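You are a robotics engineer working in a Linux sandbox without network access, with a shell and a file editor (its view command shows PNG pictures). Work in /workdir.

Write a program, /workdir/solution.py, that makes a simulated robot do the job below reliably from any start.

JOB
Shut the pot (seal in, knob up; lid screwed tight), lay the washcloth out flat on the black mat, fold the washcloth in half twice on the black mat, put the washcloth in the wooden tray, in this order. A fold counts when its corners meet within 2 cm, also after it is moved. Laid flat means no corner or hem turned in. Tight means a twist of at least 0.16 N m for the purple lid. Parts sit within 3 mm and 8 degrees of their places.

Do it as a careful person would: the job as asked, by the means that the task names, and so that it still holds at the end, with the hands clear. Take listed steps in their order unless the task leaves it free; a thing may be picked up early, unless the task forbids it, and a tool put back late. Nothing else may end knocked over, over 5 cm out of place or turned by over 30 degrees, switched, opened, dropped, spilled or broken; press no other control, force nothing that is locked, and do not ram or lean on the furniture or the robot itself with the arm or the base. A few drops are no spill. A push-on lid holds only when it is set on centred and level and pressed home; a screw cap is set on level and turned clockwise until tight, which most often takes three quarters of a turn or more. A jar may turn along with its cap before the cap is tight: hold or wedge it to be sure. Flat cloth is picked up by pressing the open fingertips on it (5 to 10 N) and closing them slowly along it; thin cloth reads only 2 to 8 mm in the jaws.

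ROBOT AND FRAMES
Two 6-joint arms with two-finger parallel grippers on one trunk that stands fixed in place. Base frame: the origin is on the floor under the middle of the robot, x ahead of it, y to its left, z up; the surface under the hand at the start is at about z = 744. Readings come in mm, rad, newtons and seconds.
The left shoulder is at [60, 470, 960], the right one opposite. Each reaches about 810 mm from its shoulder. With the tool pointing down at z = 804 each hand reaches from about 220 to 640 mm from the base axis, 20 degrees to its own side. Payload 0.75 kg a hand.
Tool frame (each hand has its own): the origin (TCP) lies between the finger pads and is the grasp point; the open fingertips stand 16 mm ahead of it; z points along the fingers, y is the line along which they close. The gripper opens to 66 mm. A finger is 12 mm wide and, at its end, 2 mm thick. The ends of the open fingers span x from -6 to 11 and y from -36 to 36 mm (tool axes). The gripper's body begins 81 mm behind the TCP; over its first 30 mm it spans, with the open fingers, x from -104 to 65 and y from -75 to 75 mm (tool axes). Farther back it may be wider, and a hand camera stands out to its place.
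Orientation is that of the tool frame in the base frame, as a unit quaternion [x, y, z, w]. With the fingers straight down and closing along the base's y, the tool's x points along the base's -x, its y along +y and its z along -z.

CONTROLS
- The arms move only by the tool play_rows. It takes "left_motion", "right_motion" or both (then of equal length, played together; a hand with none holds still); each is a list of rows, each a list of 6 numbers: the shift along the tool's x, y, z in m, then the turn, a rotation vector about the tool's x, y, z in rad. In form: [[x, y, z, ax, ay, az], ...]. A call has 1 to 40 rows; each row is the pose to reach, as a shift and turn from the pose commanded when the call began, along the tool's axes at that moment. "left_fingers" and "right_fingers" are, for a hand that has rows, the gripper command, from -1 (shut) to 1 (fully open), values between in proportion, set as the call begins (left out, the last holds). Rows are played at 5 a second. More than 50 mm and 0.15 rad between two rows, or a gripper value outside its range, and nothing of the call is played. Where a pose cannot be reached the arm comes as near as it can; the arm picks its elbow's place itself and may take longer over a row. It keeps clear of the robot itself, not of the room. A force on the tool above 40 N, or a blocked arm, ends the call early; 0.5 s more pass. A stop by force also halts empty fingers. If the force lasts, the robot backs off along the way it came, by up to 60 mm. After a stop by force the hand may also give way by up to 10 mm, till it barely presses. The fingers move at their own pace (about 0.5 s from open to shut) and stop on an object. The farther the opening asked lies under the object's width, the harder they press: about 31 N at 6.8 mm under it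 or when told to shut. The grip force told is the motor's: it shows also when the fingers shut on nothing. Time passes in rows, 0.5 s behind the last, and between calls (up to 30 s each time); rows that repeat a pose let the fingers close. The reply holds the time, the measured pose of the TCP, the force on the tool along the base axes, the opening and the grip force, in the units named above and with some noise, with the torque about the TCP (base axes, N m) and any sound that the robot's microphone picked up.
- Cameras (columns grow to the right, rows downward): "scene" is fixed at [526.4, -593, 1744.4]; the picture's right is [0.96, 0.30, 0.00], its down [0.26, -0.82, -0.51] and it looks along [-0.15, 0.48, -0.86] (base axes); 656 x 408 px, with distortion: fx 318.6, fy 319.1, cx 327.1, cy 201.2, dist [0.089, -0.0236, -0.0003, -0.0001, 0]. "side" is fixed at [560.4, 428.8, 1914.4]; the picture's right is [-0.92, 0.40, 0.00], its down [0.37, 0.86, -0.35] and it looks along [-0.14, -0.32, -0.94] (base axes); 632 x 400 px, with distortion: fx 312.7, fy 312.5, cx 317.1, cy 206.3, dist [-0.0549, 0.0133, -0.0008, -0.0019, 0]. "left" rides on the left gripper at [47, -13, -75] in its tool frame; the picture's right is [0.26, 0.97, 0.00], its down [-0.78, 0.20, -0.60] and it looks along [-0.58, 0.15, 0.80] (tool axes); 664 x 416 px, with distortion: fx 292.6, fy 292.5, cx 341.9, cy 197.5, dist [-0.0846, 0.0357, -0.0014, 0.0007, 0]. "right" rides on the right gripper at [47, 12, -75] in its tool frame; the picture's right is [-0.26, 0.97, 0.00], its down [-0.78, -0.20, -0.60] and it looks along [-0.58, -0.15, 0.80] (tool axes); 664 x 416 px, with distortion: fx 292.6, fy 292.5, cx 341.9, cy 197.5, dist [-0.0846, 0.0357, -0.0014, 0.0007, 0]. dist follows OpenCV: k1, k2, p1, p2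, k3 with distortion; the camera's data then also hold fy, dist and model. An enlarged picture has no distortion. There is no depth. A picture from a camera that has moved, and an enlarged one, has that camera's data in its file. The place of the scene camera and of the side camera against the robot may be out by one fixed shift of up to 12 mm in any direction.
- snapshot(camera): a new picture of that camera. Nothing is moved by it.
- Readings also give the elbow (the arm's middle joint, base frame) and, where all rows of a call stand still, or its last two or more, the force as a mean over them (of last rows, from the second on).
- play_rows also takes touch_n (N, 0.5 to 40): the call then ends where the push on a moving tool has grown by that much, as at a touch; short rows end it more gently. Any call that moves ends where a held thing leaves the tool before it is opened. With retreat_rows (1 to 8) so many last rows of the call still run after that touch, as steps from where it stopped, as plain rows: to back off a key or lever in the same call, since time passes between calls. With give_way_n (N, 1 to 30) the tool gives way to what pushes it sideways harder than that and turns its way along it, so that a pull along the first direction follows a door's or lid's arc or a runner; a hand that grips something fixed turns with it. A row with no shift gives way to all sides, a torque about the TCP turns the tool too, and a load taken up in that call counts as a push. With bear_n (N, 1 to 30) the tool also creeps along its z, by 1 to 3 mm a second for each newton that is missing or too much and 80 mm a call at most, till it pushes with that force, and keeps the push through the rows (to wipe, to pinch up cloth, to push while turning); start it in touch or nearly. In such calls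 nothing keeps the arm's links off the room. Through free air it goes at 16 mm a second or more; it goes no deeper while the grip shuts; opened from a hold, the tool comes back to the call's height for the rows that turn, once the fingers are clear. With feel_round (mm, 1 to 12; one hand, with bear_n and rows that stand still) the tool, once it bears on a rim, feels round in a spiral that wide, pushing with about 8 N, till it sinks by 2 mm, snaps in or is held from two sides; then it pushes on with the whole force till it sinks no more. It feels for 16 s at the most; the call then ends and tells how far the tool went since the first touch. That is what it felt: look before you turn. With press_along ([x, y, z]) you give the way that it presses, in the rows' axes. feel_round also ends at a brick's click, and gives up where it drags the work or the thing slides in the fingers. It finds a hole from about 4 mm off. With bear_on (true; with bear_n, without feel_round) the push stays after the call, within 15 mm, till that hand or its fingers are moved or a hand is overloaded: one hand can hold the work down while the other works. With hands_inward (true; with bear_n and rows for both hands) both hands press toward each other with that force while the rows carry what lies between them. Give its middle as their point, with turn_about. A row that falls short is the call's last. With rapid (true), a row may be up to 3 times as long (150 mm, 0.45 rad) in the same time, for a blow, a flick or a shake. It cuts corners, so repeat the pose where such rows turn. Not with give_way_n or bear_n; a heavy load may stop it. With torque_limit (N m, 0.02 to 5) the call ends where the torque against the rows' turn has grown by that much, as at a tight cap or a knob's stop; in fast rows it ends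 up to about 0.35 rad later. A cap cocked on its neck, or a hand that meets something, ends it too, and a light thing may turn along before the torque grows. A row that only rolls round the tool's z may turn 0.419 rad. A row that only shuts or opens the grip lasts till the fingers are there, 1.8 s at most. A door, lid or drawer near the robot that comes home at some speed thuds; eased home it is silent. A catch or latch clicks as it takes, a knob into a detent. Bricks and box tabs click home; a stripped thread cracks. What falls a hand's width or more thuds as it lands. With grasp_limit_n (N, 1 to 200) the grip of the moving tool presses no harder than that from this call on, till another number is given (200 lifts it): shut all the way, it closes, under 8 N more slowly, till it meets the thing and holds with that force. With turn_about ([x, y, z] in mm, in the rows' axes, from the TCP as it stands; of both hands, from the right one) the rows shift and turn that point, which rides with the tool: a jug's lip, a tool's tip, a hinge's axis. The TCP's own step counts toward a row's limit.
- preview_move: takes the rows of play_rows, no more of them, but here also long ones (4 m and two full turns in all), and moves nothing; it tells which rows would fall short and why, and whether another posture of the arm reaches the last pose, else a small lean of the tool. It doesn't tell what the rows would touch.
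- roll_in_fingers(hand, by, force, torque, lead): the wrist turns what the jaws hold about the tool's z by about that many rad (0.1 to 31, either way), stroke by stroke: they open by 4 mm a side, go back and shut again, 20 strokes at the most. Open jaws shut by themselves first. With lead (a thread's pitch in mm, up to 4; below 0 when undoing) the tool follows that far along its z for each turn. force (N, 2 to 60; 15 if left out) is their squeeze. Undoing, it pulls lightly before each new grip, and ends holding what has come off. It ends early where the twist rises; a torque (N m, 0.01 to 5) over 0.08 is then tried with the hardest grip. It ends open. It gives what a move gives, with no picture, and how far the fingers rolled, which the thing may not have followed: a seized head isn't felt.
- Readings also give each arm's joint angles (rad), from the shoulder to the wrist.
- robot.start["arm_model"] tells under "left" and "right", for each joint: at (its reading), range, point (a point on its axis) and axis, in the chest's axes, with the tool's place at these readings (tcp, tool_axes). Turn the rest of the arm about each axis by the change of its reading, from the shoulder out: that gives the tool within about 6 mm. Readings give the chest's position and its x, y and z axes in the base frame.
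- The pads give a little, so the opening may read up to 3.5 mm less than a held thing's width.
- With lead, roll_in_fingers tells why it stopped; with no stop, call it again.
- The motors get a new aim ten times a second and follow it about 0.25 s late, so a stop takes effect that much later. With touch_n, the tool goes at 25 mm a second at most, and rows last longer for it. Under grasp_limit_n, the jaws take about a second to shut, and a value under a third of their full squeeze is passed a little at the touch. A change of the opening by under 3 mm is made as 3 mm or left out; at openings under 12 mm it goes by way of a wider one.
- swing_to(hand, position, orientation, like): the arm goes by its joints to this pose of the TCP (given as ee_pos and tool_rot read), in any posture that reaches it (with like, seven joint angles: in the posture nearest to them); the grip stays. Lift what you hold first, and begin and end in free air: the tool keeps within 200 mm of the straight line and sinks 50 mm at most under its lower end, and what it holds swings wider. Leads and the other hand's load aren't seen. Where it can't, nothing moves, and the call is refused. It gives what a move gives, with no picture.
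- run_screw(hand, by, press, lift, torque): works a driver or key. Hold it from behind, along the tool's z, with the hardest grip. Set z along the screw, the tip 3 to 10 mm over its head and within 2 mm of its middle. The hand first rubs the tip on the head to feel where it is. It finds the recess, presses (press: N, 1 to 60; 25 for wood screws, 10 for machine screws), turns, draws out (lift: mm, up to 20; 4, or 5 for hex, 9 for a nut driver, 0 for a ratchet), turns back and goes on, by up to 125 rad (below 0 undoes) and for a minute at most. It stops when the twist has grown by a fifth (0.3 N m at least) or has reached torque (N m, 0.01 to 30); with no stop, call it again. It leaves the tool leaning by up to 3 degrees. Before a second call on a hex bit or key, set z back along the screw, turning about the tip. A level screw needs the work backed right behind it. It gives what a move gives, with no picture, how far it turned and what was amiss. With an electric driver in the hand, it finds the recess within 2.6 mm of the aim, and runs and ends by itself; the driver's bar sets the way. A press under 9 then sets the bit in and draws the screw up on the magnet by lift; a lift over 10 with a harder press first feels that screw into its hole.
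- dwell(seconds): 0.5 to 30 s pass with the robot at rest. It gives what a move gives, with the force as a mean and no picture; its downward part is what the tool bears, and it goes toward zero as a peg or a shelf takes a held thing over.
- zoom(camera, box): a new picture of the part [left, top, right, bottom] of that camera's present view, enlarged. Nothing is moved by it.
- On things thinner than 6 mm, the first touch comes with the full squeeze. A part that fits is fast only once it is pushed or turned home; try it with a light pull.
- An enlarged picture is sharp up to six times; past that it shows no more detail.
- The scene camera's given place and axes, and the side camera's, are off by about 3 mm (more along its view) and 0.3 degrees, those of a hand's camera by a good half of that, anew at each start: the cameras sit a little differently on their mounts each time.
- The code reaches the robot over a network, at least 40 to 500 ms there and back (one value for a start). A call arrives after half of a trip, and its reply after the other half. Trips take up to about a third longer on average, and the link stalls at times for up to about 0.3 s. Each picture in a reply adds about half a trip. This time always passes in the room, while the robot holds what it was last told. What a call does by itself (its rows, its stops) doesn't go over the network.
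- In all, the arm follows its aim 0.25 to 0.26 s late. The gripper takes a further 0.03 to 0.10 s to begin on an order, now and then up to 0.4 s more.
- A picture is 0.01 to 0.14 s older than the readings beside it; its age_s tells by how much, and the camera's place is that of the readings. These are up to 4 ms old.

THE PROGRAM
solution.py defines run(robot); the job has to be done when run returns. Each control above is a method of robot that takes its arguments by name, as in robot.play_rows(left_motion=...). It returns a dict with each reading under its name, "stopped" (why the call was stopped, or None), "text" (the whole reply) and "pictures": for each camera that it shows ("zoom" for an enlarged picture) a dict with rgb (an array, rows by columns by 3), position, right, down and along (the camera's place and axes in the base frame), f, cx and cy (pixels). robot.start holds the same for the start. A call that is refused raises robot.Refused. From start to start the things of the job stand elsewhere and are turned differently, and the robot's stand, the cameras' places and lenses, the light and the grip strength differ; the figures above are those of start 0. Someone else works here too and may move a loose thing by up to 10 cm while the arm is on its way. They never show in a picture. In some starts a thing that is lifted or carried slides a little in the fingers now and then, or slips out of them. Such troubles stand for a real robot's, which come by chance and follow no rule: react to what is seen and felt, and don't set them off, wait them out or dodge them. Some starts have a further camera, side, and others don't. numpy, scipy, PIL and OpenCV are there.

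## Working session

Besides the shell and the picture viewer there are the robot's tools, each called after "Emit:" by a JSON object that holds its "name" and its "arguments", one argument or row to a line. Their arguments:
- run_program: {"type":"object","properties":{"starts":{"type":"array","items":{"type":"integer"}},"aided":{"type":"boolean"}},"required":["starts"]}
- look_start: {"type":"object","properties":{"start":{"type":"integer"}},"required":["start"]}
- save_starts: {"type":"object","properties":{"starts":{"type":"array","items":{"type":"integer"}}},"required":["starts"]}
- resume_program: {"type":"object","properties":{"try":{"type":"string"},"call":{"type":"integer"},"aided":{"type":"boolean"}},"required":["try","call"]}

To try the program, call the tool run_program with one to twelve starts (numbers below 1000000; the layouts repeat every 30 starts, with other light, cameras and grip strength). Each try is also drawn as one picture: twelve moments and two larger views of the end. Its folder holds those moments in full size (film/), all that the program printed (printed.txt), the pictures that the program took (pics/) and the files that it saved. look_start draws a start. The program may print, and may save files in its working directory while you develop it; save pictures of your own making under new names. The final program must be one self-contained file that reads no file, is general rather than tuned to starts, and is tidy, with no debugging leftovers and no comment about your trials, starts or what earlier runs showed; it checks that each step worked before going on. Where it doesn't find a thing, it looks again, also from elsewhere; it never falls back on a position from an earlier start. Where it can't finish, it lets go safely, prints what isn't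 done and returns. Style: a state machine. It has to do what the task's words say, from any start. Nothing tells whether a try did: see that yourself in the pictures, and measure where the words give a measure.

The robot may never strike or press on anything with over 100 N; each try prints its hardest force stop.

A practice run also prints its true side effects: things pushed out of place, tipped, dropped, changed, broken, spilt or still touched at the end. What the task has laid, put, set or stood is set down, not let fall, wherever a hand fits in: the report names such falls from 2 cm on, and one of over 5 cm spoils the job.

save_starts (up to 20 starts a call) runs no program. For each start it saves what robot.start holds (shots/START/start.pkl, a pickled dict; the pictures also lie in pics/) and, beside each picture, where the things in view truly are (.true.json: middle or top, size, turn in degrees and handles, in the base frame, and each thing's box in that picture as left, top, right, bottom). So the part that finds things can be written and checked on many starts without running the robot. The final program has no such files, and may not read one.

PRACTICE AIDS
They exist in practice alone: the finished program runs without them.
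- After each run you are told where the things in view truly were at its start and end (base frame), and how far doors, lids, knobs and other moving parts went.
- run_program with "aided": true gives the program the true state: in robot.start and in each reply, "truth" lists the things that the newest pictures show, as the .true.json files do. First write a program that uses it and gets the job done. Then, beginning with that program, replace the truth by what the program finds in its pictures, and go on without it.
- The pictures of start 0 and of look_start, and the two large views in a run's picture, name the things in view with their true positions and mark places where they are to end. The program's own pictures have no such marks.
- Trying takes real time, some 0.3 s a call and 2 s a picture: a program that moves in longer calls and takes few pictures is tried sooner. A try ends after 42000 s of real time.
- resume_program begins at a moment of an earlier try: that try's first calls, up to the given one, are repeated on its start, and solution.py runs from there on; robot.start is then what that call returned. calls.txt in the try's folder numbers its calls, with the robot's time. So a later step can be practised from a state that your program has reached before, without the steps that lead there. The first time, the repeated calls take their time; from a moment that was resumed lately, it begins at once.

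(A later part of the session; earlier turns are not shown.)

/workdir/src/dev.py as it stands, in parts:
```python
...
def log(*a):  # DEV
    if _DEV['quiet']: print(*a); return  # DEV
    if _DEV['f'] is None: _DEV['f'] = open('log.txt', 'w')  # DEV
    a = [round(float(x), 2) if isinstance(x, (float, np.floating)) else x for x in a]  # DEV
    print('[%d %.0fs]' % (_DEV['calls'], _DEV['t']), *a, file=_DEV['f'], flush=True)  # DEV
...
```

```bash
cd /workdir && cat src/60_clothview.py src/62_tray.py
```

```text
CLOTH_SIDE = 296.0
CLOTH_THICKNESS = 1.5
CLOTH_Z = MAT_Z + CLOTH_THICKNESS
FIRST_STRIPE, STRIPE_PITCH = 30.0, 60.0


def yellowness(colour):
    return -0.5 * colour[..., 0] + 2 * colour[..., 1]


def cloth_masks(colour, step):
    """Where a plan shows cloth, and where it shows the cloth's white stripes."""
    blue, green, light = np.nan_to_num(colour).transpose(2, 0, 1)
    yellow = cv2.morphologyEx(np.uint8((yellowness(colour) > 0.62) & (green > 0.11) & (light > -1.25)), cv2.MORPH_OPEN, disc(2 / step))
    total, weight = (cv2.GaussianBlur(np.float32(image), (0, 0), 6 / step) for image in (light * yellow, yellow))
    shaded = (np.abs(blue + 0.53) < 0.1) & (green > -0.02) & (light > total / (weight + 1e-6) - 0.3)
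    white = ((light > -0.05) & (blue < -0.2) & ~is_wood(colour)) | shaded
    white &= cv2.dilate(yellow, disc(12 / step)) > 0
    cloth = cv2.morphologyEx(yellow | white, cv2.MORPH_CLOSE, disc(7 / step))
    return cv2.morphologyEx(cloth, cv2.MORPH_OPEN, disc(2 / step)) > 0, (cloth > 0) & (yellow == 0)


def fit_line(points):
    """A point on the line, its direction from the first point to the last, and the largest miss."""
    middle = points.mean(axis=0)
    direction = np.linalg.svd(points - middle)[2][0]
    direction = direction * np.sign(direction @ (points[-1] - points[0]) + 1e-9)
    return middle, direction, np.abs((points - middle) @ across(direction)).max()


def crossing(a, along_a, b, along_b):
    return a + along_a * ((b - a) @ across(along_b)) / (along_a @ across(along_b) + 1e-9)


class Spot:
    """A place on a straight stretch of the cloth's rim, and the way into the cloth from there."""

    def __init__(self, place, inward):
        self.place, self.inward = place, inward

    @staticmethod
    def between(first, second):
        """The middle of the side that runs anticlockwise from one corner to the other."""
        return Spot((first.place + second.place) / 2, across(unit(second.place - first.place)))

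    def seen_in(self, view):
        """This spot, shifted in or out to where the rim lies in another view; None if that is not there."""
        offsets = view.outline[view.clear] - self.place
        depths = (offsets @ self.inward)[np.abs(offsets @ across(self.inward)) < 45]
        depths = depths[np.abs(depths) < 22]
        return Spot(self.place + np.median(depths) * self.inward, self.inward) if len(depths) > 8 else None


class Edge(Spot):
    """A place on the cloth's outline."""

    def __init__(self, view, index):
        super().__init__(view.along(index, 0), across(unit(view.along(index, 16) - view.along(index, -16))))

    def seen_in(self, view):
        """The same edge in another view; None if it is not there."""
        distances = np.linalg.norm(view.outline - self.place, axis=1)
        edges = (Edge(view, index) for index in np.argsort(distances) if view.clear[index] and distances[index] < 22)
        return next((edge for edge in edges if edge.inward @ self.inward > 0.7), None)


class Corner:
    """A sharp bend of the cloth's outline.

    Its score tells how much it is like a flat corner of the hem, striped which leg the stripes run along,
    and gap how much of its tip is missing."""

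    def __init__(self, view, index, span=np.arange(6, 35, 2)):
        lines = [fit_line(view.along(index, way * span)) for way in (1, -1)]
        self.view, self.index = view, index
        self.legs = np.array([line[1] for line in lines])
        self.angle = np.arccos(np.clip(self.legs[0] @ self.legs[1], -1, 1))
        self.inward = unit(self.legs.sum(axis=0))
        self.place = crossing(*lines[0][:2], *lines[1][:2])
        self.gap = float(np.linalg.norm(view.outline - self.place, axis=1).min())
        if self.gap > 25:
            self.place, self.gap = view.outline[index], 25.0
        self.hems = [view.straight_run(index, way) for way in (1, -1)]
        square = abs(self.angle - np.pi / 2) < 0.35 and max(line[2] for line in lines) < 4
        patterns = [self.pattern(view, *legs) for legs in (self.legs, self.legs[::-1])]
        self.score = max(patterns) if square else 0.0
        self.striped = int(np.argmax(patterns))

    def seen_in(self, view):
        """The nearest corner like this one in another view, a true one if there is any; None if the cloth is gone."""
        for corners in (view.true_corners, view.corners):
            near = [c for c in corners if length(c.place - self.place) < 32 and c.inward @ self.inward > 0.6]
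            if near:
                return min(near, key=lambda corner: length(corner.place - self.place))
        return self if np.linalg.norm(view.outline - self.place, axis=1).min() < 12 else None

    @property
    def tip(self):
        """The spot to scoop it by, across its very end."""
        return Spot(self.place + (self.gap - 6) * (6 < self.gap < 25) * self.inward, self.inward)

    def leg_along(self, way):
        return int(np.argmax(self.legs @ way))

    def beside(self, leg, distance=22.0):
        """The spot on one of its hems, this far from the tip."""
        normal = across(self.legs[leg])
        return Spot(self.place + distance * self.legs[leg], normal * np.sign(normal @ self.inward))

    def pattern(self, view, along, other):
        """The share of a stripe along one hem that is white, less the share of white beside it."""
        def white(offsets):
            places = self.place + np.arange(6, 43, 4)[:, None, None] * along + np.array(offsets)[:, None] * other
            return view.at(view.stripes, places).mean()

        return max(white(stripe + np.array([-2, 0, 2])) - 2 * white(stripe + np.array([-21, -17, -13, 13, 17]))
                   for stripe in FIRST_STRIPE + np.array([-3, 0, 3]))


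class SheetCorner(Corner):
    """The corner that lies farthest in a direction, from the hems' course beside it."""

    def __init__(self, view, direction):
        super().__init__(view, int(np.argmax(view.outline @ direction)), np.arange(16, 71, 2))

    def seen_in(self, view):
        """This corner, shifted to where its hems lie in another view; None if they are not there."""
        offsets, normals, misses = view.outline[view.clear] - self.place, across(self.legs), []
        for leg, normal in zip(self.legs, normals):
            beside = (offsets @ normal)[(np.abs(offsets @ leg - 32) < 16) & (np.abs(offsets @ normal) < 14)]
            if len(beside) < 5:
                return None
            misses.append(np.median(beside))
        shifted = copy(self)
        shifted.place = self.place + np.linalg.lstsq(normals, misses, rcond=0.3)[0]
        return shifted


class ClothView:
    """The cloth as pictures show it from above: what all of them have as cloth at height z."""

    def __init__(self, plan, pictures, z=CLOTH_Z):
        self.plan = plan
        quiet, _DEV['nodump'] = _DEV.get('nodump'), True  # DEV
        self.parts = [ClothView(plan, [picture], z) for picture in pictures] if len(pictures) > 1 else []
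        _DEV['nodump'] = quiet  # DEV
        seen = np.array([plan.draw(picture, z, picture.hidden) < 0.5 for picture in pictures])
        masks, stripes = np.swapaxes([cloth_masks(plan.draw(picture, z), plan.step) for picture in pictures], 0, 1)
        self.stripes = ((stripes & seen).sum(axis=0) / np.maximum(seen.sum(axis=0), 1)).astype(np.float32)
        self.unseen = cv2.dilate((~seen.any(axis=0)).astype(np.float32), disc(4 / plan.step))
        mask = (masks & seen).any(axis=0) & (masks | ~seen).all(axis=0)
        contours = cv2.findContours(mask.astype(np.uint8), cv2.RETR_EXTERNAL, cv2.CHAIN_APPROX_NONE)[0]
        contour = max(contours, key=cv2.contourArea, default=None)
        self.area = 0.0 if contour is None else cv2.contourArea(contour) * plan.step ** 2
        self.found = self.area > 1200
        self.corners = []
        if self.found:
            self.mask = cv2.drawContours(np.zeros(plan.shape, np.uint8), [contour], -1, 1, -1) > 0
            self.middle = plan.xy[self.mask].mean(axis=0)
            self.trace(plan.place(contour[:, 0]))
            self.corners = [Corner(self, index) for index in self.bends()]
        if not quiet: dump_view(self, pictures, seen, z)  # DEV

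    def trace(self, points):
        """The outline, a point every 2 mm, anticlockwise."""
        if (across(points - self.middle) * (np.roll(points, -1, axis=0) - points)).sum() < 0:
            points = points[::-1]
        points = np.mean([np.roll(points, k, axis=0) for k in range(-1, 2)], axis=0)
        run = np.r_[0, np.cumsum(np.linalg.norm(np.diff(points, axis=0, append=points[:1]), axis=1))]
        marks = np.arange(0, run[-1], 2.0)
        self.outline = np.column_stack([np.interp(marks, run[:-1], c, period=run[-1]) for c in points.T])
        self.clear = self.at(self.unseen, self.outline[None])[0] < 0.5

    def at(self, image, places):
        cells = self.plan.cell(places).astype(np.float32)
        return cv2.remap(image, cells[..., 0], cells[..., 1], cv2.INTER_LINEAR, borderMode=cv2.BORDER_REPLICATE)

    def along(self, index, distance):
        return self.outline[(index + np.round(np.asarray(distance) / 2).astype(int)) % len(self.outline)]

    def bends(self):
        """Where the outline is in clear view and turns outwards most sharply."""
        ahead = unit(np.roll(self.outline, -10, axis=0) - self.outline)
        behind = unit(self.outline - np.roll(self.outline, 10, axis=0))
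        bend = np.arctan2((across(behind) * ahead).sum(axis=1), (behind * ahead).sum(axis=1))
        near = range(-10, 11)
        sharpest = bend >= np.max([np.roll(bend, k) for k in near], axis=0)
        return np.flatnonzero(sharpest & (bend > 0.8) & np.all([np.roll(self.clear, k) for k in near], axis=0))

    def straight_run(self, index, way):
        """How far the outline runs on from a corner without a kink."""
        for distance in range(24, int(CLOTH_SIDE), 6):
            first, last = (self.along(index, way * np.array([start, start + 16])) for start in (8, distance))
            if (unit(first[1] - first[0]) @ unit(last[1] - last[0]) < 0.9
                    or not self.clear[(index + way * (distance + 16) // 2) % len(self.clear)]):
                break
        return distance + 6

    @property
    def true_corners(self):
        """The corners of the hem that show in this view or in one of its pictures, the clearest first."""
        found = []
        for corner in sorted(chain(self.corners, *(part.corners for part in self.parts)), key=lambda c: -c.score):
            if corner.score > 0.45 and all(length(corner.place - other.place) > 20 for other in found):
                found.append(corner)
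        return found


class Sheet:
    """The outline taken as a four-sided sheet: its corners anticlockwise from the far left, its sides and its fill."""

    def __init__(self, view):
        angle = wrap(np.radians(cv2.minAreaRect(view.outline.astype(np.float32))[2]), np.pi / 2)
        self.corners = [SheetCorner(view, heading(angle + (2 * k + 1) * np.pi / 4)) for k in range(4)]
        self.far_left, self.near_left, self.near_right, self.far_right = self.corners
        self.places = np.array([corner.place for corner in self.corners])
        self.middle, self.turn = self.places.mean(axis=0), angle
        self.sides = np.linalg.norm(self.places - np.roll(self.places, -1, axis=0), axis=1)
        self.fill = view.area / max(cv2.contourArea(self.places.astype(np.float32)), 1.0)
        self.gaps = np.array([corner.gap for corner in self.corners])
        self.shown = view.clear.mean()
        log("sheet", self.middle, "sides", self.sides, "fill %.3f" % self.fill, "gaps", self.gaps, "shown", self.shown, "turn", np.degrees(angle), "scores", [round(float(c.score), 1) for c in self.corners])  # DEV

    def measures(self, depth, width, under, over, gap):
        """Whether it is a full rectangle of this depth and width, give or take."""
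        misses = self.sides - [depth, width, depth, width]
        return bool(misses.min() > -under and misses.max() < over and abs(self.fill - 1) < 0.05
                    and self.gaps.max() < gap and self.shown > 0.85)


def hanging_length(picture, tip):
    """How far the cloth hangs down from tip; 0 if it does not."""
    step = 2.0
    sideways = at_height(across(unit((tip - picture.pose.p)[:2])), 0.0)
    drops, offsets = np.arange(0, tip[2] - MAT_Z, step), np.arange(-200, 201, step)
    pixels = picture.project(tip - drops[:, None, None] * UP + offsets[:, None] * sideways)
    cloth = cloth_masks(picture.sample(pixels), step)[0]
    labels = cv2.connectedComponents(cloth.astype(np.uint8))[1]
    below = labels[(drops > 20) & (drops < 120)][:, np.abs(offsets) < 50]
    dump('hang', picture.sample(pixels, picture.rgb.astype(np.float32)) * (0.6 + 0.4 * cloth[..., None]))  # DEV
    if (below > 0).mean() < 0.15:
        return 0.0
    return float(drops[(labels == np.bincount(below[below > 0]).argmax()).any(axis=1)].max())


TRAY_HALF = np.array([168.0, 108.0])
TRAY_WALL = 11.0
TRAY_FLOOR_Z, TRAY_RIM_Z = TABLE_Z + 6, TABLE_Z + 28


def is_wood(colour):
    return (colour[..., 0] < -0.5) & (np.abs(colour[..., 1] + 0.06) < 0.085)


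def find_tray(pictures, mat):
    """The tray is the rectangle of wood that has table or mat all round; None if it does not show."""
    plan, z = Plan(mat.place([30, -330]), 330, 4), TRAY_RIM_Z - 8
    seen = np.array([plan.draw(picture, z, picture.hidden) < 0.5 for picture in pictures])
    colour = np.array([plan.draw(picture, z) for picture in pictures])
    wood, bare, seen = ((mask & seen).any(axis=0).astype(np.float32)
                        for mask in (is_wood(colour), is_table(colour) | is_mat(colour), seen))

    def share(image, mask):
        total, shown = (cv2.filter2D(i, -1, mask / np.float32(mask.sum()), borderType=cv2.BORDER_CONSTANT)
                        for i in (image, seen))
        return total / np.maximum(shown, 0.3)

    offsets = Plan([0, 0], 240, plan.step).xy
    best, best_score = None, 0.7
    for yaw in np.radians(np.arange(-90, 90, 3.0)):
        outside = (np.abs(Rectangle([0, 0], yaw).local(offsets)) - TRAY_HALF - TRAY_WALL).max(axis=2)
        score = share(wood - 2 * bare, outside < 0) + 0.5 * share(bare - wood, (outside > 0) & (outside < 20))
        if score.max() > best_score:
            best, best_score = Rectangle(plan.xy.reshape(-1, 2)[score.argmax()], yaw), score.max()
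    log("tray", best and best.centre, best and np.degrees(best.yaw), best_score)  # DEV
    return best
```

```bash
cd /workdir && cp -r src src_ctx18 && cat lg sh mk build && cat tools/summ.py | head -40 && python3 tools/summ.py 162
```

```text
#!/bin/bash
# lg RUNDIR... : short log ; X=extra pattern to drop, G=pattern to keep
cd /workdir; for r in "$@"; do for d in runs/$r*/; do echo "== $d"; grep -v "view area\|variant\|checkp\|calibrate\|told: {'stopped\|  T \|${X:-zzzz}" $d/log.txt -h | grep "${G:-.}" | cut -c1-${W:-190} | awk '{k=$0; sub(/^\[[^]]*\] /,"",k); if(k!=p)print; p=k}'; done; done
#!/bin/bash
# sh SCALE 'names regex' RUN... : short log + montage
cd /workdir; S=$1; N=$2; shift; shift
G="${G:-REL\|VAR\|entered\|shut\|TAIL\|TROU\|stopped\|Error\|Trouble\|told}" W=${W:-200} ./lg "$@"; rm -f viz/a.png
python3 tools/flow.py $S $(for r in "$@"; do ls runs/$r*/d*.jpg | grep -E "_($N).jpg"; done)
#!/bin/bash
# dev build: mk 'key=value, ...' [extra files]
cd /workdir; P="$1"; shift
(cat src/10_geometry.py src/dev.py src/[2-9]*.py "$@"; echo "PARAMS.update(dict($P))  # DEV") > solution.py; python3 -m py_compile solution.py
#!/bin/bash
# final build
cd /workdir; cat src/[1-9]*.py | grep -v '# DEV$' > solution.py; python3 -m py_compile solution.py; wc -l solution.py
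# one line per attempt
import sys,glob,re
for d in sorted(sum((glob.glob('/workdir/runs/%s*'%a) for a in sys.argv[1:]),[])):
    out=[];cl='';state='';sh=[]
    for l in open(d+'/log.txt'):
        m=re.match(r'\[(\d+) (\d+)s\] (.*)',l)
        if not m:
            if 'Error' in l: out.append('EXC '+l.strip())
            continue
        n,t,x=m.groups()
        if x.startswith('cloth'): cl=x
        if x.startswith('STATE'):
            state=x.split()[1]
            if not re.search('judge|find_cl|survey|look_into',x): out.append(('\n   ' if 'fold_once' in x else '')+state.replace('fold_once','F1').replace('fold_twice','F2').replace('trail','t').replace('stretch','s')+'@'+n)
        if x.startswith('HANG'): out.append(x.split()[1][0].upper()+x.split()[2][:-2])
        if x.startswith('TROUBLE'): out.append('!'+' '.join(x.split()[2:])[:26].replace(' ','_')+'@'+n)
        k=re.match(r' *shut (\w)\w+ ([\d.]+)',x)
        if k and float(k.group(2))<=.3: out.append('EMPTY@'+n)
        elif k and state in('fold_once','fold_twice','stow'): out.append(k.group(1)+k.group(2))
        if 'out of reach' in x and 'told' in x: out.append('OOR@'+n)
        if 'stopped:' in x: out.append('STOP@'+n+'('+x.split('stopped:')[1].split(':')[-1][:25]+')')
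        if 'END MOVED' in x: out.append('mv'+x.split()[-1][:4])
        if x.startswith('sheet') and state in('lay','fold_once','fold_twice','stow'):
            k=re.search(r'open ([\d.]+) top ([\d.]+) pairs (\d+) all (\d+)',cl); g=max(map(float,re.search(r'gaps \[(.*?)\]',x).group(1).split()))
            if k: out.append('[%s g%.0f]'%({'lay':'o'+k.group(1),'fold_once':'p'+k.group(3)}.get(state,'A'+k.group(4)),g))
            else: out.append('[g%.0f]'%g)
        if x.startswith(('END steps','HALT')): out.append(x+' '+t+'s')
    print(d.split('/')[-1],' '.join(out))
162_start0 t@27 L300 s@42 EMPTY@51 lay@73 [o0.99 g3] lay@92 [o1.0 g3] 
   F1@103 l4.3 r2.7 [p7 g6] F2@128 r2.3 l2.3 [A20 g4] [A20 g4] stow@184 r6.2 [A10 g4] END steps 4 345s
162_start1 t@27 L286 s@42 lay@65 [o0.79 g4] t@77 L358 s@92 lay@115 [o0.85 g7] t@126 L344 s@141 EMPTY@163 lay@172 [o0.99 g4] 
   F1@184 l3.1 r2.6 [p13 g5] F2@209 STOP@217( the force on the tool pa) !the_hand_did_not_get_to_th@217 HALT fold_twice 406s
162_start12 t@27 L350 s@42 EMPTY@64 lay@73 [o0.99 g11] lay@92 [o1.0 g11] lay@111 [o1.0 g10] lay@130 [o1.0 g11] lay@149 [o1.0 g10] t@160 L346 s@175 EMPTY@197 lay@206 [o1.0 g4] 
   F1@218 l5.3 r7.7 [p9 g5] F2@243 r2.2 l2.4 [A11 g4] [A10 g5] stow@299 EMPTY@309 EMPTY@317 r2.2 [A31 g6] END steps 4 565s
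162_start14 t@27 L236 t@52 L266 t@77 R346 s@92 lay@115 [o0.98 g4] 
   F1@126 l2.7 r2.9 [p4 g7] F2@151 r1.9 l2.4 [A35 g3] [A35 g3] stow@207 r2.1 [A50 g6] !the_folds_have_come_apart@236 HALT stow 353s
162_start2 t@27 EMPTY@34 EMPTY@42 EMPTY@50 !the_fingers_closed_on_noth@53 t@61 L324 s@76 EMPTY@85 lay@107 [o0.98 g10] lay@127 [o1.0 g11] lay@146 [o1.0 g8] 
   F1@157 l3.4 r3.1 [p4 g3] F2@182 r1.9 l2.4 [A14 g7] [A11 g8] stow@238 r4.3 [A18 g9] END steps 4 460s
162_start23 t@27 L352 s@42 EMPTY@64 lay@73 [o1.0 g10] lay@92 [o1.0 g12] lay@111 [o1.0 g10] lay@130 [o0.99 g11] lay@149 [o0.99 g10] t@160 R346 s@175 EMPTY@184 EMPTY@205 lay@214 [o0.56 g25] t@225 OOR@230 !the_hand_did_not_get_to_th@230 OOR@233 OOR@235 t@239 R342 s@254 EMPTY@263 !the_cloth_is_out_of_reach@281 t@292 L388 s@307 HALT stretch 576s
162_start24 t@27 L234 t@52 L252 t@77 R306 s@92 EMPTY@114 lay@123 [o1.0 g9] lay@142 [o1.0 g5] 
   F1@153 l5.0 r2.5 [p7 g6] F2@178 EMPTY@187 r2.2 l2.5 [A19 g6] [A18 g7] stow@242 r4.0 [A12 g2] END steps 4 412s
162_start3 t@27 L334 s@42 EMPTY@64 lay@73 [o0.99 g4] 
   F1@84 l8.1 r6.1 [p3 g4] F2@109 r2.3 l2.6 [A28 g6] [A28 g6] stow@165 r2.0 [A25 g6] !the_folds_have_come_apart@194 HALT stow 268s
162_start5 t@27 L284 t@52 R318 s@67 EMPTY@76 lay@98 [o0.85 g25] t@110 R344 s@125 EMPTY@134 lay@156 [o0.71 g25] t@167 R338 s@182 lay@205 [o0.97 g14] lay@225 [o0.98 g10] lay@244 [o1.0 g12] lay@263 [o1.0 g12] lay@282 [o1.0 g12] t@293 L356 s@308 HALT stretch 583s
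162_start6 t@27 L302 s@42 EMPTY@51 !the_right_hand_cannot_carr@61 OOR@67 OOR@71 !the_cloth_was_not_found@74 OOR@77 OOR@81 !the_cloth_was_not_found@84 OOR@87 OOR@91 !the_cloth_was_not_found@94 OOR@97 OOR@101 !the_cloth_was_not_found@104 OOR@107 OOR@111 !the_cloth_was_not_found@114 OOR@117 OOR@121 !the_cloth_was_not_found@124 OOR@127 OOR@131 !the_cloth_was_not_found@134 OOR@137 OOR@141 !the_cloth_was_not_found@144 OOR@147 OOR@151 !the_cloth_was_not_found@154 OOR@157 OOR@161 !the_cloth_was_not_found@164 OOR@167 OOR@171 !the_cloth_was_not_found@174 OOR@177 OOR@181 !the_cloth_was_not_found@184 OOR@187 OOR@191 !the_cloth_was_not_found@194 OOR@197 OOR@201 !the_cloth_was_not_found@204 OOR@207 OOR@211 !the_cloth_was_not_found@214 OOR@217 OOR@221 !the_cloth_was_not_found@224 OOR@227 OOR@231 !the_cloth_was_not_found@234 OOR@237 OOR@241 !the_cloth_was_not_found@244 OOR@247 OOR@251 !the_cloth_was_not_found@254 OOR@256 END steps 1 285s
162_start8 t@27 L292 s@42 EMPTY@51 lay@73 [o1.0 g5] 
   F1@84 l4.1 r2.6 [p5 g4] !the_first_fold_is_not_neat@109 t@118 R226 t@143 EMPTY@150 EMPTY@158 EMPTY@166 !the_fingers_closed_on_noth@169 t@178 L302 s@193 lay@216 [o1.0 g6] 
   F1@228 l6.7 r3.0 [p4 g5] !the_first_fold_is_not_neat@253 t@262 L300 s@277 EMPTY@286 EMPTY@307 !from_close_by_the_cloth_do@312 t@323 R314 s@338 HALT stretch 583s
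162_start9 t@27 L336 s@42 lay@65 [o0.55 g14] t@77 L344 s@92 STOP@103( the held thing left the ) !the_cloth_slipped_or_the_h@103 t@115 !from_close_by_the_cloth_do@119 t@128 L266 t@153 L326 s@168 !no_second_corner_trails@185 t@196 R282 t@221 L362 s@236 lay@259 [o0.99 g14] lay@278 HALT lay 571s
```

```bash
cd /workdir && cat src/40_survey.py && sed -n 1,111p src/10_geometry.py | grep -n "^def \|^class \|^[A-Z_, ]* = " 
```

```text
def within_reach(arm, pose):
    """The pose, drawn in towards the shoulder as far as it needs to be."""
    for _ in range(40):
        if length(arm.wrist(arm.reading_for(pose, 1)) - arm.shoulder) < arm.STRETCH - 5:
            break
        pose = pose.shifted(-10 * at_height(heading(arm.azimuth(pose.p)), 0.0))
    return pose


def lifted(arm, z):
    """The hand's pose, raised to z if it is lower."""
    here = arm.pose
    return within_reach(arm, Pose(at_height(here.p, max(here.p[2], z)), here.R))


def halfway(arm, first, second):
    """Halfway from one pose to the other, turning the way that the wrist can."""
    middle = (first.p + second.p) / 2
    yaw = arm.azimuth(middle) + (arm.roll(first) + arm.roll(second)) / 2
    lean = unit(first.R[:, 2] + second.R[:, 2])
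    return Pose(middle, tool_axes(yaw, np.arccos(-lean[2]), bearing(lean)))


def aim_pose(arm, eye, target):
    """The camera stands at eye and sees target between the open fingers."""
    sight = unit([0, 0, FINGER_TIP] - arm.mount.p)
    side = unit(np.cross(sight, np.cross([0, 1, 0], sight)))
    line = unit(target - eye)
    axes = tool_axes(bearing(line), np.arccos(-line[2])) @ np.array([np.cross(side, sight), side, sight])
    return Pose(eye - axes @ arm.mount.p, axes)


def watch_pose(arm, target, distance=540.0):
    """The camera sees target from this distance, from as steeply above as it can, just short of the fingertips."""
    target = at_height(target, MAT_Z)
    beyond = target + at_height(0.13 * distance * heading(arm.azimuth(target)), 0.0)
    for slant in np.arange(0.2, 1.3, 0.04):
        pose = aim_pose(arm, target - distance * tool_axes(arm.azimuth(target), slant)[:, 2], beyond)
        if arm.reaches(pose, arm.STRETCH - 15):
            break
    return pose


def rest_pose(arm):
    return Pose(arm.shoulder + [230, -arm.side * 30, 60], tool_axes(-arm.side * 0.15))


def park(rig, arms=None):
    """Up first, then back beside the shoulder, where no view of the table is blocked."""
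    rig.move({arm: [lifted(arm, 880), rest_pose(arm)] for arm in arms or rig.arms}, speed=200)


# Places from the mat's middle (y to the arm's own side), height, yaw and tilt in degrees.
SURVEY_VIEWS = ((-200, 330, 990, -50, -15), (-200, 150, 1010, -25, -10), (-230, 150, 900, 10, 15),
                (-60, 160, 890, -50, 30), (20, 230, 960, -115, 20), (-120, 260, 930, -80, 0))


def finger_mask(pictures):
    """Pixels that are dark in all of a hand's pictures."""
    light = np.sort([picture.colour[..., 2] for picture in pictures], axis=0)[-2]
    return cv2.dilate((light < -0.85).astype(np.uint8), disc(5)).astype(np.float32)


def calibrate_arms(rig, mat):
    pictures = {arm: [] for arm in rig.arms}
    for x, y, z, yaw, tilt in SURVEY_VIEWS:
        goals = {}
        for arm in rig.arms:
            place = at_height(mat.place([x, arm.side * y]), z)
            axes = tool_axes(arm.side * np.radians(yaw), np.radians(tilt), arm.azimuth(place))
            goals[arm] = within_reach(arm, Pose(place, axes))
        rig.move(goals, speed=200, rest=2)
        for arm in rig.arms:
            pictures[arm].append(rig.look(arm.name))
    for arm in rig.arms:
        arm.fingers = finger_mask(pictures[arm])
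    return all([arm.calibrate(pictures[arm], mat, (60, 40, 20, 10, 5)) > 150 for arm in rig.arms])


13:LEFT, RIGHT = "left", "right"
14:UP = np.array([0.0, 0.0, 1.0])
16:MAT_Z = 744.0
17:TABLE_Z = 740.0
18:MAT_HALF = np.array([210.0, 215.0])
20:FINGER_TIP = 16.0
21:FULL_OPENING = 66.0
24:class Trouble(Exception):
28:def unit(v):
33:def length(v):
37:def turn(rotation_vector):
41:def rotation_vector(matrix):
45:def heading(angle):
49:def bearing(v):
53:def across(v):
57:def wrap(angle, period=2 * np.pi):
61:def at_height(xy, z):
66:def tool_axes(yaw, tilt=0.0, towards=None):
73:def tilt_of(axes):
77:def lowest_nip(tilt):
82:class Pose:
```

```bash
cd /workdir && X='landed\|settle' W=200 ./lg 162_start6 | sed -n 1,45p; echo; X='settle' W=220 ./lg 162_start1/ 2>/dev/null | tail -12; X='settle' W=220 grep -v "view area" runs/162_start1/log.txt | tail -16 | cut -c1-260
```

```text
== runs/162_start6/
[0 0s] STATE survey 1
[0 0s] mat [494.2  -9.2] -0.04 off [ 4.2 -9.2  0. ]
[20 23s] walls [309. 618.]
[20 23s] STATE find_cloth 1
[26 28s] cloth [[609, 386, -1], [626, 303, 3], [537, 369, -3], [515, 527, 8]] open 0.26 top 56.0 pairs 160 all 250
[26 28s] sheet [586.6 387.5] sides [225.  207.6 116.6  74.3] fill 1.124 gaps [ 4.7 10.8  0.8  3.1] shown 1.0 turn -10.7 scores [0.7, 0.0, 0.0, 0.0]
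[26 28s] STATE judge_cloth 1
[27 30s] STATE trail 1
[31 36s]   close look left [521.  454.7] [ 2.8 -2.4] err [  8.6 -74.5]
[34 42s]   shut left 3.1 moved [ 7.9 -1.4  1.5] roll 3.08 [-4.3  0.2 11.4]
[35 42s] cloth [[611, 387, 0], [631, 294, 9], [536, 369, -1], [497, 508, 2]] open 0.25 top 54.0 pairs 144 all 253
[36 46s]   carried left 2.9 [576.1 396.7 396.6] off [ 1.4  0.5 -3.4] yaw 72.22 tilt 23.66
[37 50s]   carried left 2.9 [379.5  53.6 445.8] off [-4.7 -1.8 -4.2] yaw -51.98 tilt 35.55
[39 54s] HANG left 302.0 ('true', 284, 'held at', array([ 62., 118., 221., 293.]))
[41 61s]   carried left 2.9 [ 250.5 -138.1  326.9] off [-1.1  1.7 -5.1] yaw -51.98 tilt 40.62
[42 66s]   carried left 2.9 [581.3 115.   17.1] off [-3.4 -4.2 -2.9] yaw -51.98 tilt 13.32
[42 66s] STATE stretch 1
[46 71s] cloth [[446, -7, 12], [394, -85, 6], [508, 106, 8], [645, 132, 13]] open 0.34 top 63.0 pairs 140 all 332
[48 76s] cloth [[446, -7, 12], [394, -85, 6], [508, 106, 8], [646, 131, 14]] open 0.34 top 63.0 pairs 140 all 332
[48 76s]   close look right [ 423.7 -101.5] [-10.6   3.8] err [ 19.  -12.5]
[51 82s]   shut right 0.0 moved [-0.8  8.7  1.9] roll 3.75 [-5.6 -6.3 11.4]
[52 82s] cloth [[446, -7, 12], [382, -85, 1], [509, 106, 7], [646, 130, 13]] open 0.34 top 63.0 pairs 139 all 341
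[56 86s] cloth [[446, -7, 12], [382, -83, 1], [509, 105, 7], [646, 129, 13]] open 0.34 top 63.0 pairs 139 all 339
[56 86s]   close look right [413.2 -97.7] [3.3 6.7] err [34.3 -7.8]
[59 92s]   shut right 1.8 moved [-1.2  4.6  1.9] roll 2.6 [-4.4 -6.4 11.9]
[60 92s] cloth [[447, -6, 11], [385, -84, 11], [510, 105, 5], [646, 129, 13]] open 0.33 top 62.0 pairs 138 all 337
[61 97s]   carried left 2.6 [269.8 129.2 280. ] off [-4.3  2.2 -0. ] yaw -10.8 tilt 0.78
[61 97s]   carried right 1.8 [ 272.9 -153.6  280.8] off [-1.3  1.4  0.8] yaw 200.12 tilt 0.12
[61 97s] TROUBLE stretch the right hand cannot carry the cloth there
[62 97s] cloth [[237, 13, 100], [245, -162, 287], [232, 106, 184], [288, 191, 277]] open 0.24 top 316.0 pairs 256 all 356
[65 104s] STATE find_cloth 2
[67 107s]    told: {'right hand out of reach, approached as far as the arm can': 'row 6 (row 6: joint 6 at its end (1 is at the shoulder); short by 10.0 mm and 0.087 rad)'}
[71 111s]    told: {'right hand out of reach, approached as far as the arm can': 'row 1 (row 1: joint 6 at its end (1 is at the shoulder); short by 18.0 mm and 0.105 rad)'}
[74 114s] TROUBLE find_cloth the cloth was not found
[75 114s] cloth [[362, 249, -737], [258, 179, -741], [218, 257, -738], [187, 152, -665]] open 0.23 top -663.0 pairs 132 all 213
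[75 114s] STATE find_cloth 3
[77 116s]    told: {'right hand out of reach, approached as far as the arm can': 'row 2 (row 2: joint 6 at its end (1 is at the shoulder); short by 14.0 mm and 0.105 rad)'}
[81 120s]    told: {'right hand out of reach, approached as far as the arm can': 'row 1 (row 1: joint 6 at its end (1 is at the shoulder); short by 18.0 mm and 0.105 rad)'}
[84 123s] TROUBLE find_cloth the cloth was not found
[85 123s] STATE find_cloth 4
[87 126s]    told: {'right hand out of reach, approached as far as the arm can': 'row 2 (row 2: joint 6 at its end (1 is at the shoulder); short by 15.0 mm and 0.105 rad)'}
[91 130s]    told: {'right hand out of reach, approached as far as the arm can': 'row 1 (row 1: joint 6 at its end (1 is at the shoulder); short by 19.0 mm and 0.105 rad)'}
[94 132s] TROUBLE find_cloth the cloth was not found
[95 132s] STATE find_cloth 5

== runs/162_start1/film/
== runs/162_start1/pics/
[198 384s]   carried left 2.6 [361.1  94.8  10.1] off [ 1.6  2.6 -3.9] yaw -89.6 tilt 0.6
[198 384s]   carried right 2.6 [ 361.  -179.4   15.4] off [1.5 2.4 1.4] yaw 90.5 tilt 0.82
[204 390s] cloth [[492, -186, 13], [493, 103, 2], [491, 104, 1], [490, -191, 1]] open 0.52 top 16.0 pairs 13 all 295
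[204 390s] sheet [421.5 -43.4] sides [145.5 300.1 143.5 297.2] fill 1.005 gaps [2.6 3.6 4.6 3.1] shown 1.0 turn 0.0 scores [1.0, 0.0, 0.0, 1.0]
[205 390s] REL fold1 BR [492,-186,13] TR-BR [-2,-5,-12] BL [493,103,2] TL-BL [-2,1,-1]
[209 390s] STATE fold_twice 1
[210 394s] checkpoint 210_fold_twice
[211 394s] REL start BR [492,-186,13] TR-BR [-2,-5,-12] BL [493,103,2] TL-BL [-2,1,-1]
[213 398s]   close look left [494.4 104.2] [2.7 0.6] err [3.7 1.6]
[215 402s]   close look right [348.9 107.6] [-0.6  2. ] err [-143.1    5.4]
[217 406s]    stopped: stopped in row 8 (right hand): the force on the tool passed its limit at 73 N (the readings are from after the stop); the commanded pose is now the measured one
[217 406s]    told: {'stopped in row 8 (right hand)': 'the force on the tool passed its limit at 73 N (the readings are from after the stop); the commanded pose is now the measured one'}
[217 406s] TROUBLE fold_twice the hand did not get to the cloth
[218 406s] cloth [[492, -185, 13], [489, 105, 2], [491, 104, 1], [490, -191, 1]] open 0.51 top 16.0 pairs 14 all 296
[218 406s] HALT fold_twice
[218 406s] real seconds 1075.73
```

```bash
cd /workdir && cat tools/off.py && sed -n 214,219p runs/162_start1/calls.txt | cut -c1-900; grep -h "landed" runs/162_*/log.txt | awk '{print}' | sed 's/.*landed //' | cut -c1-150 | sort -t']' -k5 | awk 'NR<=0'; python3 - <<'E'
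import re,glob
for f in sorted(glob.glob('/workdir/runs/162_*/log.txt')):
    for l in open(f):
        if 'landed' in l:
            F=[float(x) for x in re.findall(r'\[([^\]]*)\]',l)[-1].split()]
            if abs(F[2])>20: print(f[14:26],l.strip()[:200])
E
```

```text
# offline access to the solution's code
import glob, pickle, numpy as np
src=''.join(open(f).read() for f in ['/workdir/src/10_geometry.py','/workdir/src/dev.py']+sorted(glob.glob('/workdir/src/[2-8]*.py')))
exec(compile(src,'sol','exec'))
_DEV['quiet']=True
def start(s): return pickle.load(open(f'/workdir/shots/{s}/start.pkl','rb'))
def runpics(d):
    out={}
    for n,r in pickle.load(open(d+'/pics.pkl','rb')).items():
        if r['rgb'] is None: continue
        p=Picture(dict(rgb=cv2.imdecode(r['rgb'],1),position=r['pose'][0],right=r['pose'][1][:,0],down=r['pose'][1][:,1],along=r['pose'][1][:,2],f=r['focal'][0],fy=r['focal'][1],cx=r['centre'][0],cy=r['centre'][1],dist=r['distortion']),r['table_colour'])
        p.camera=r['camera']; p.truth=r['truth']; p.number=n
        if r.get('tool'): p.tool=Pose(*r['tool'])
        if r.get('hidden') is not None: p.hidden=cv2.imdecode(r['hidden'],0).astype(np.float32)
        out[n]=p
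    return out
214 401.8 s play_rows
215 401.9 s zoom
216 403.8 s play_rows
217 405.9 s play_rows
218 406.1 s snapshot
```

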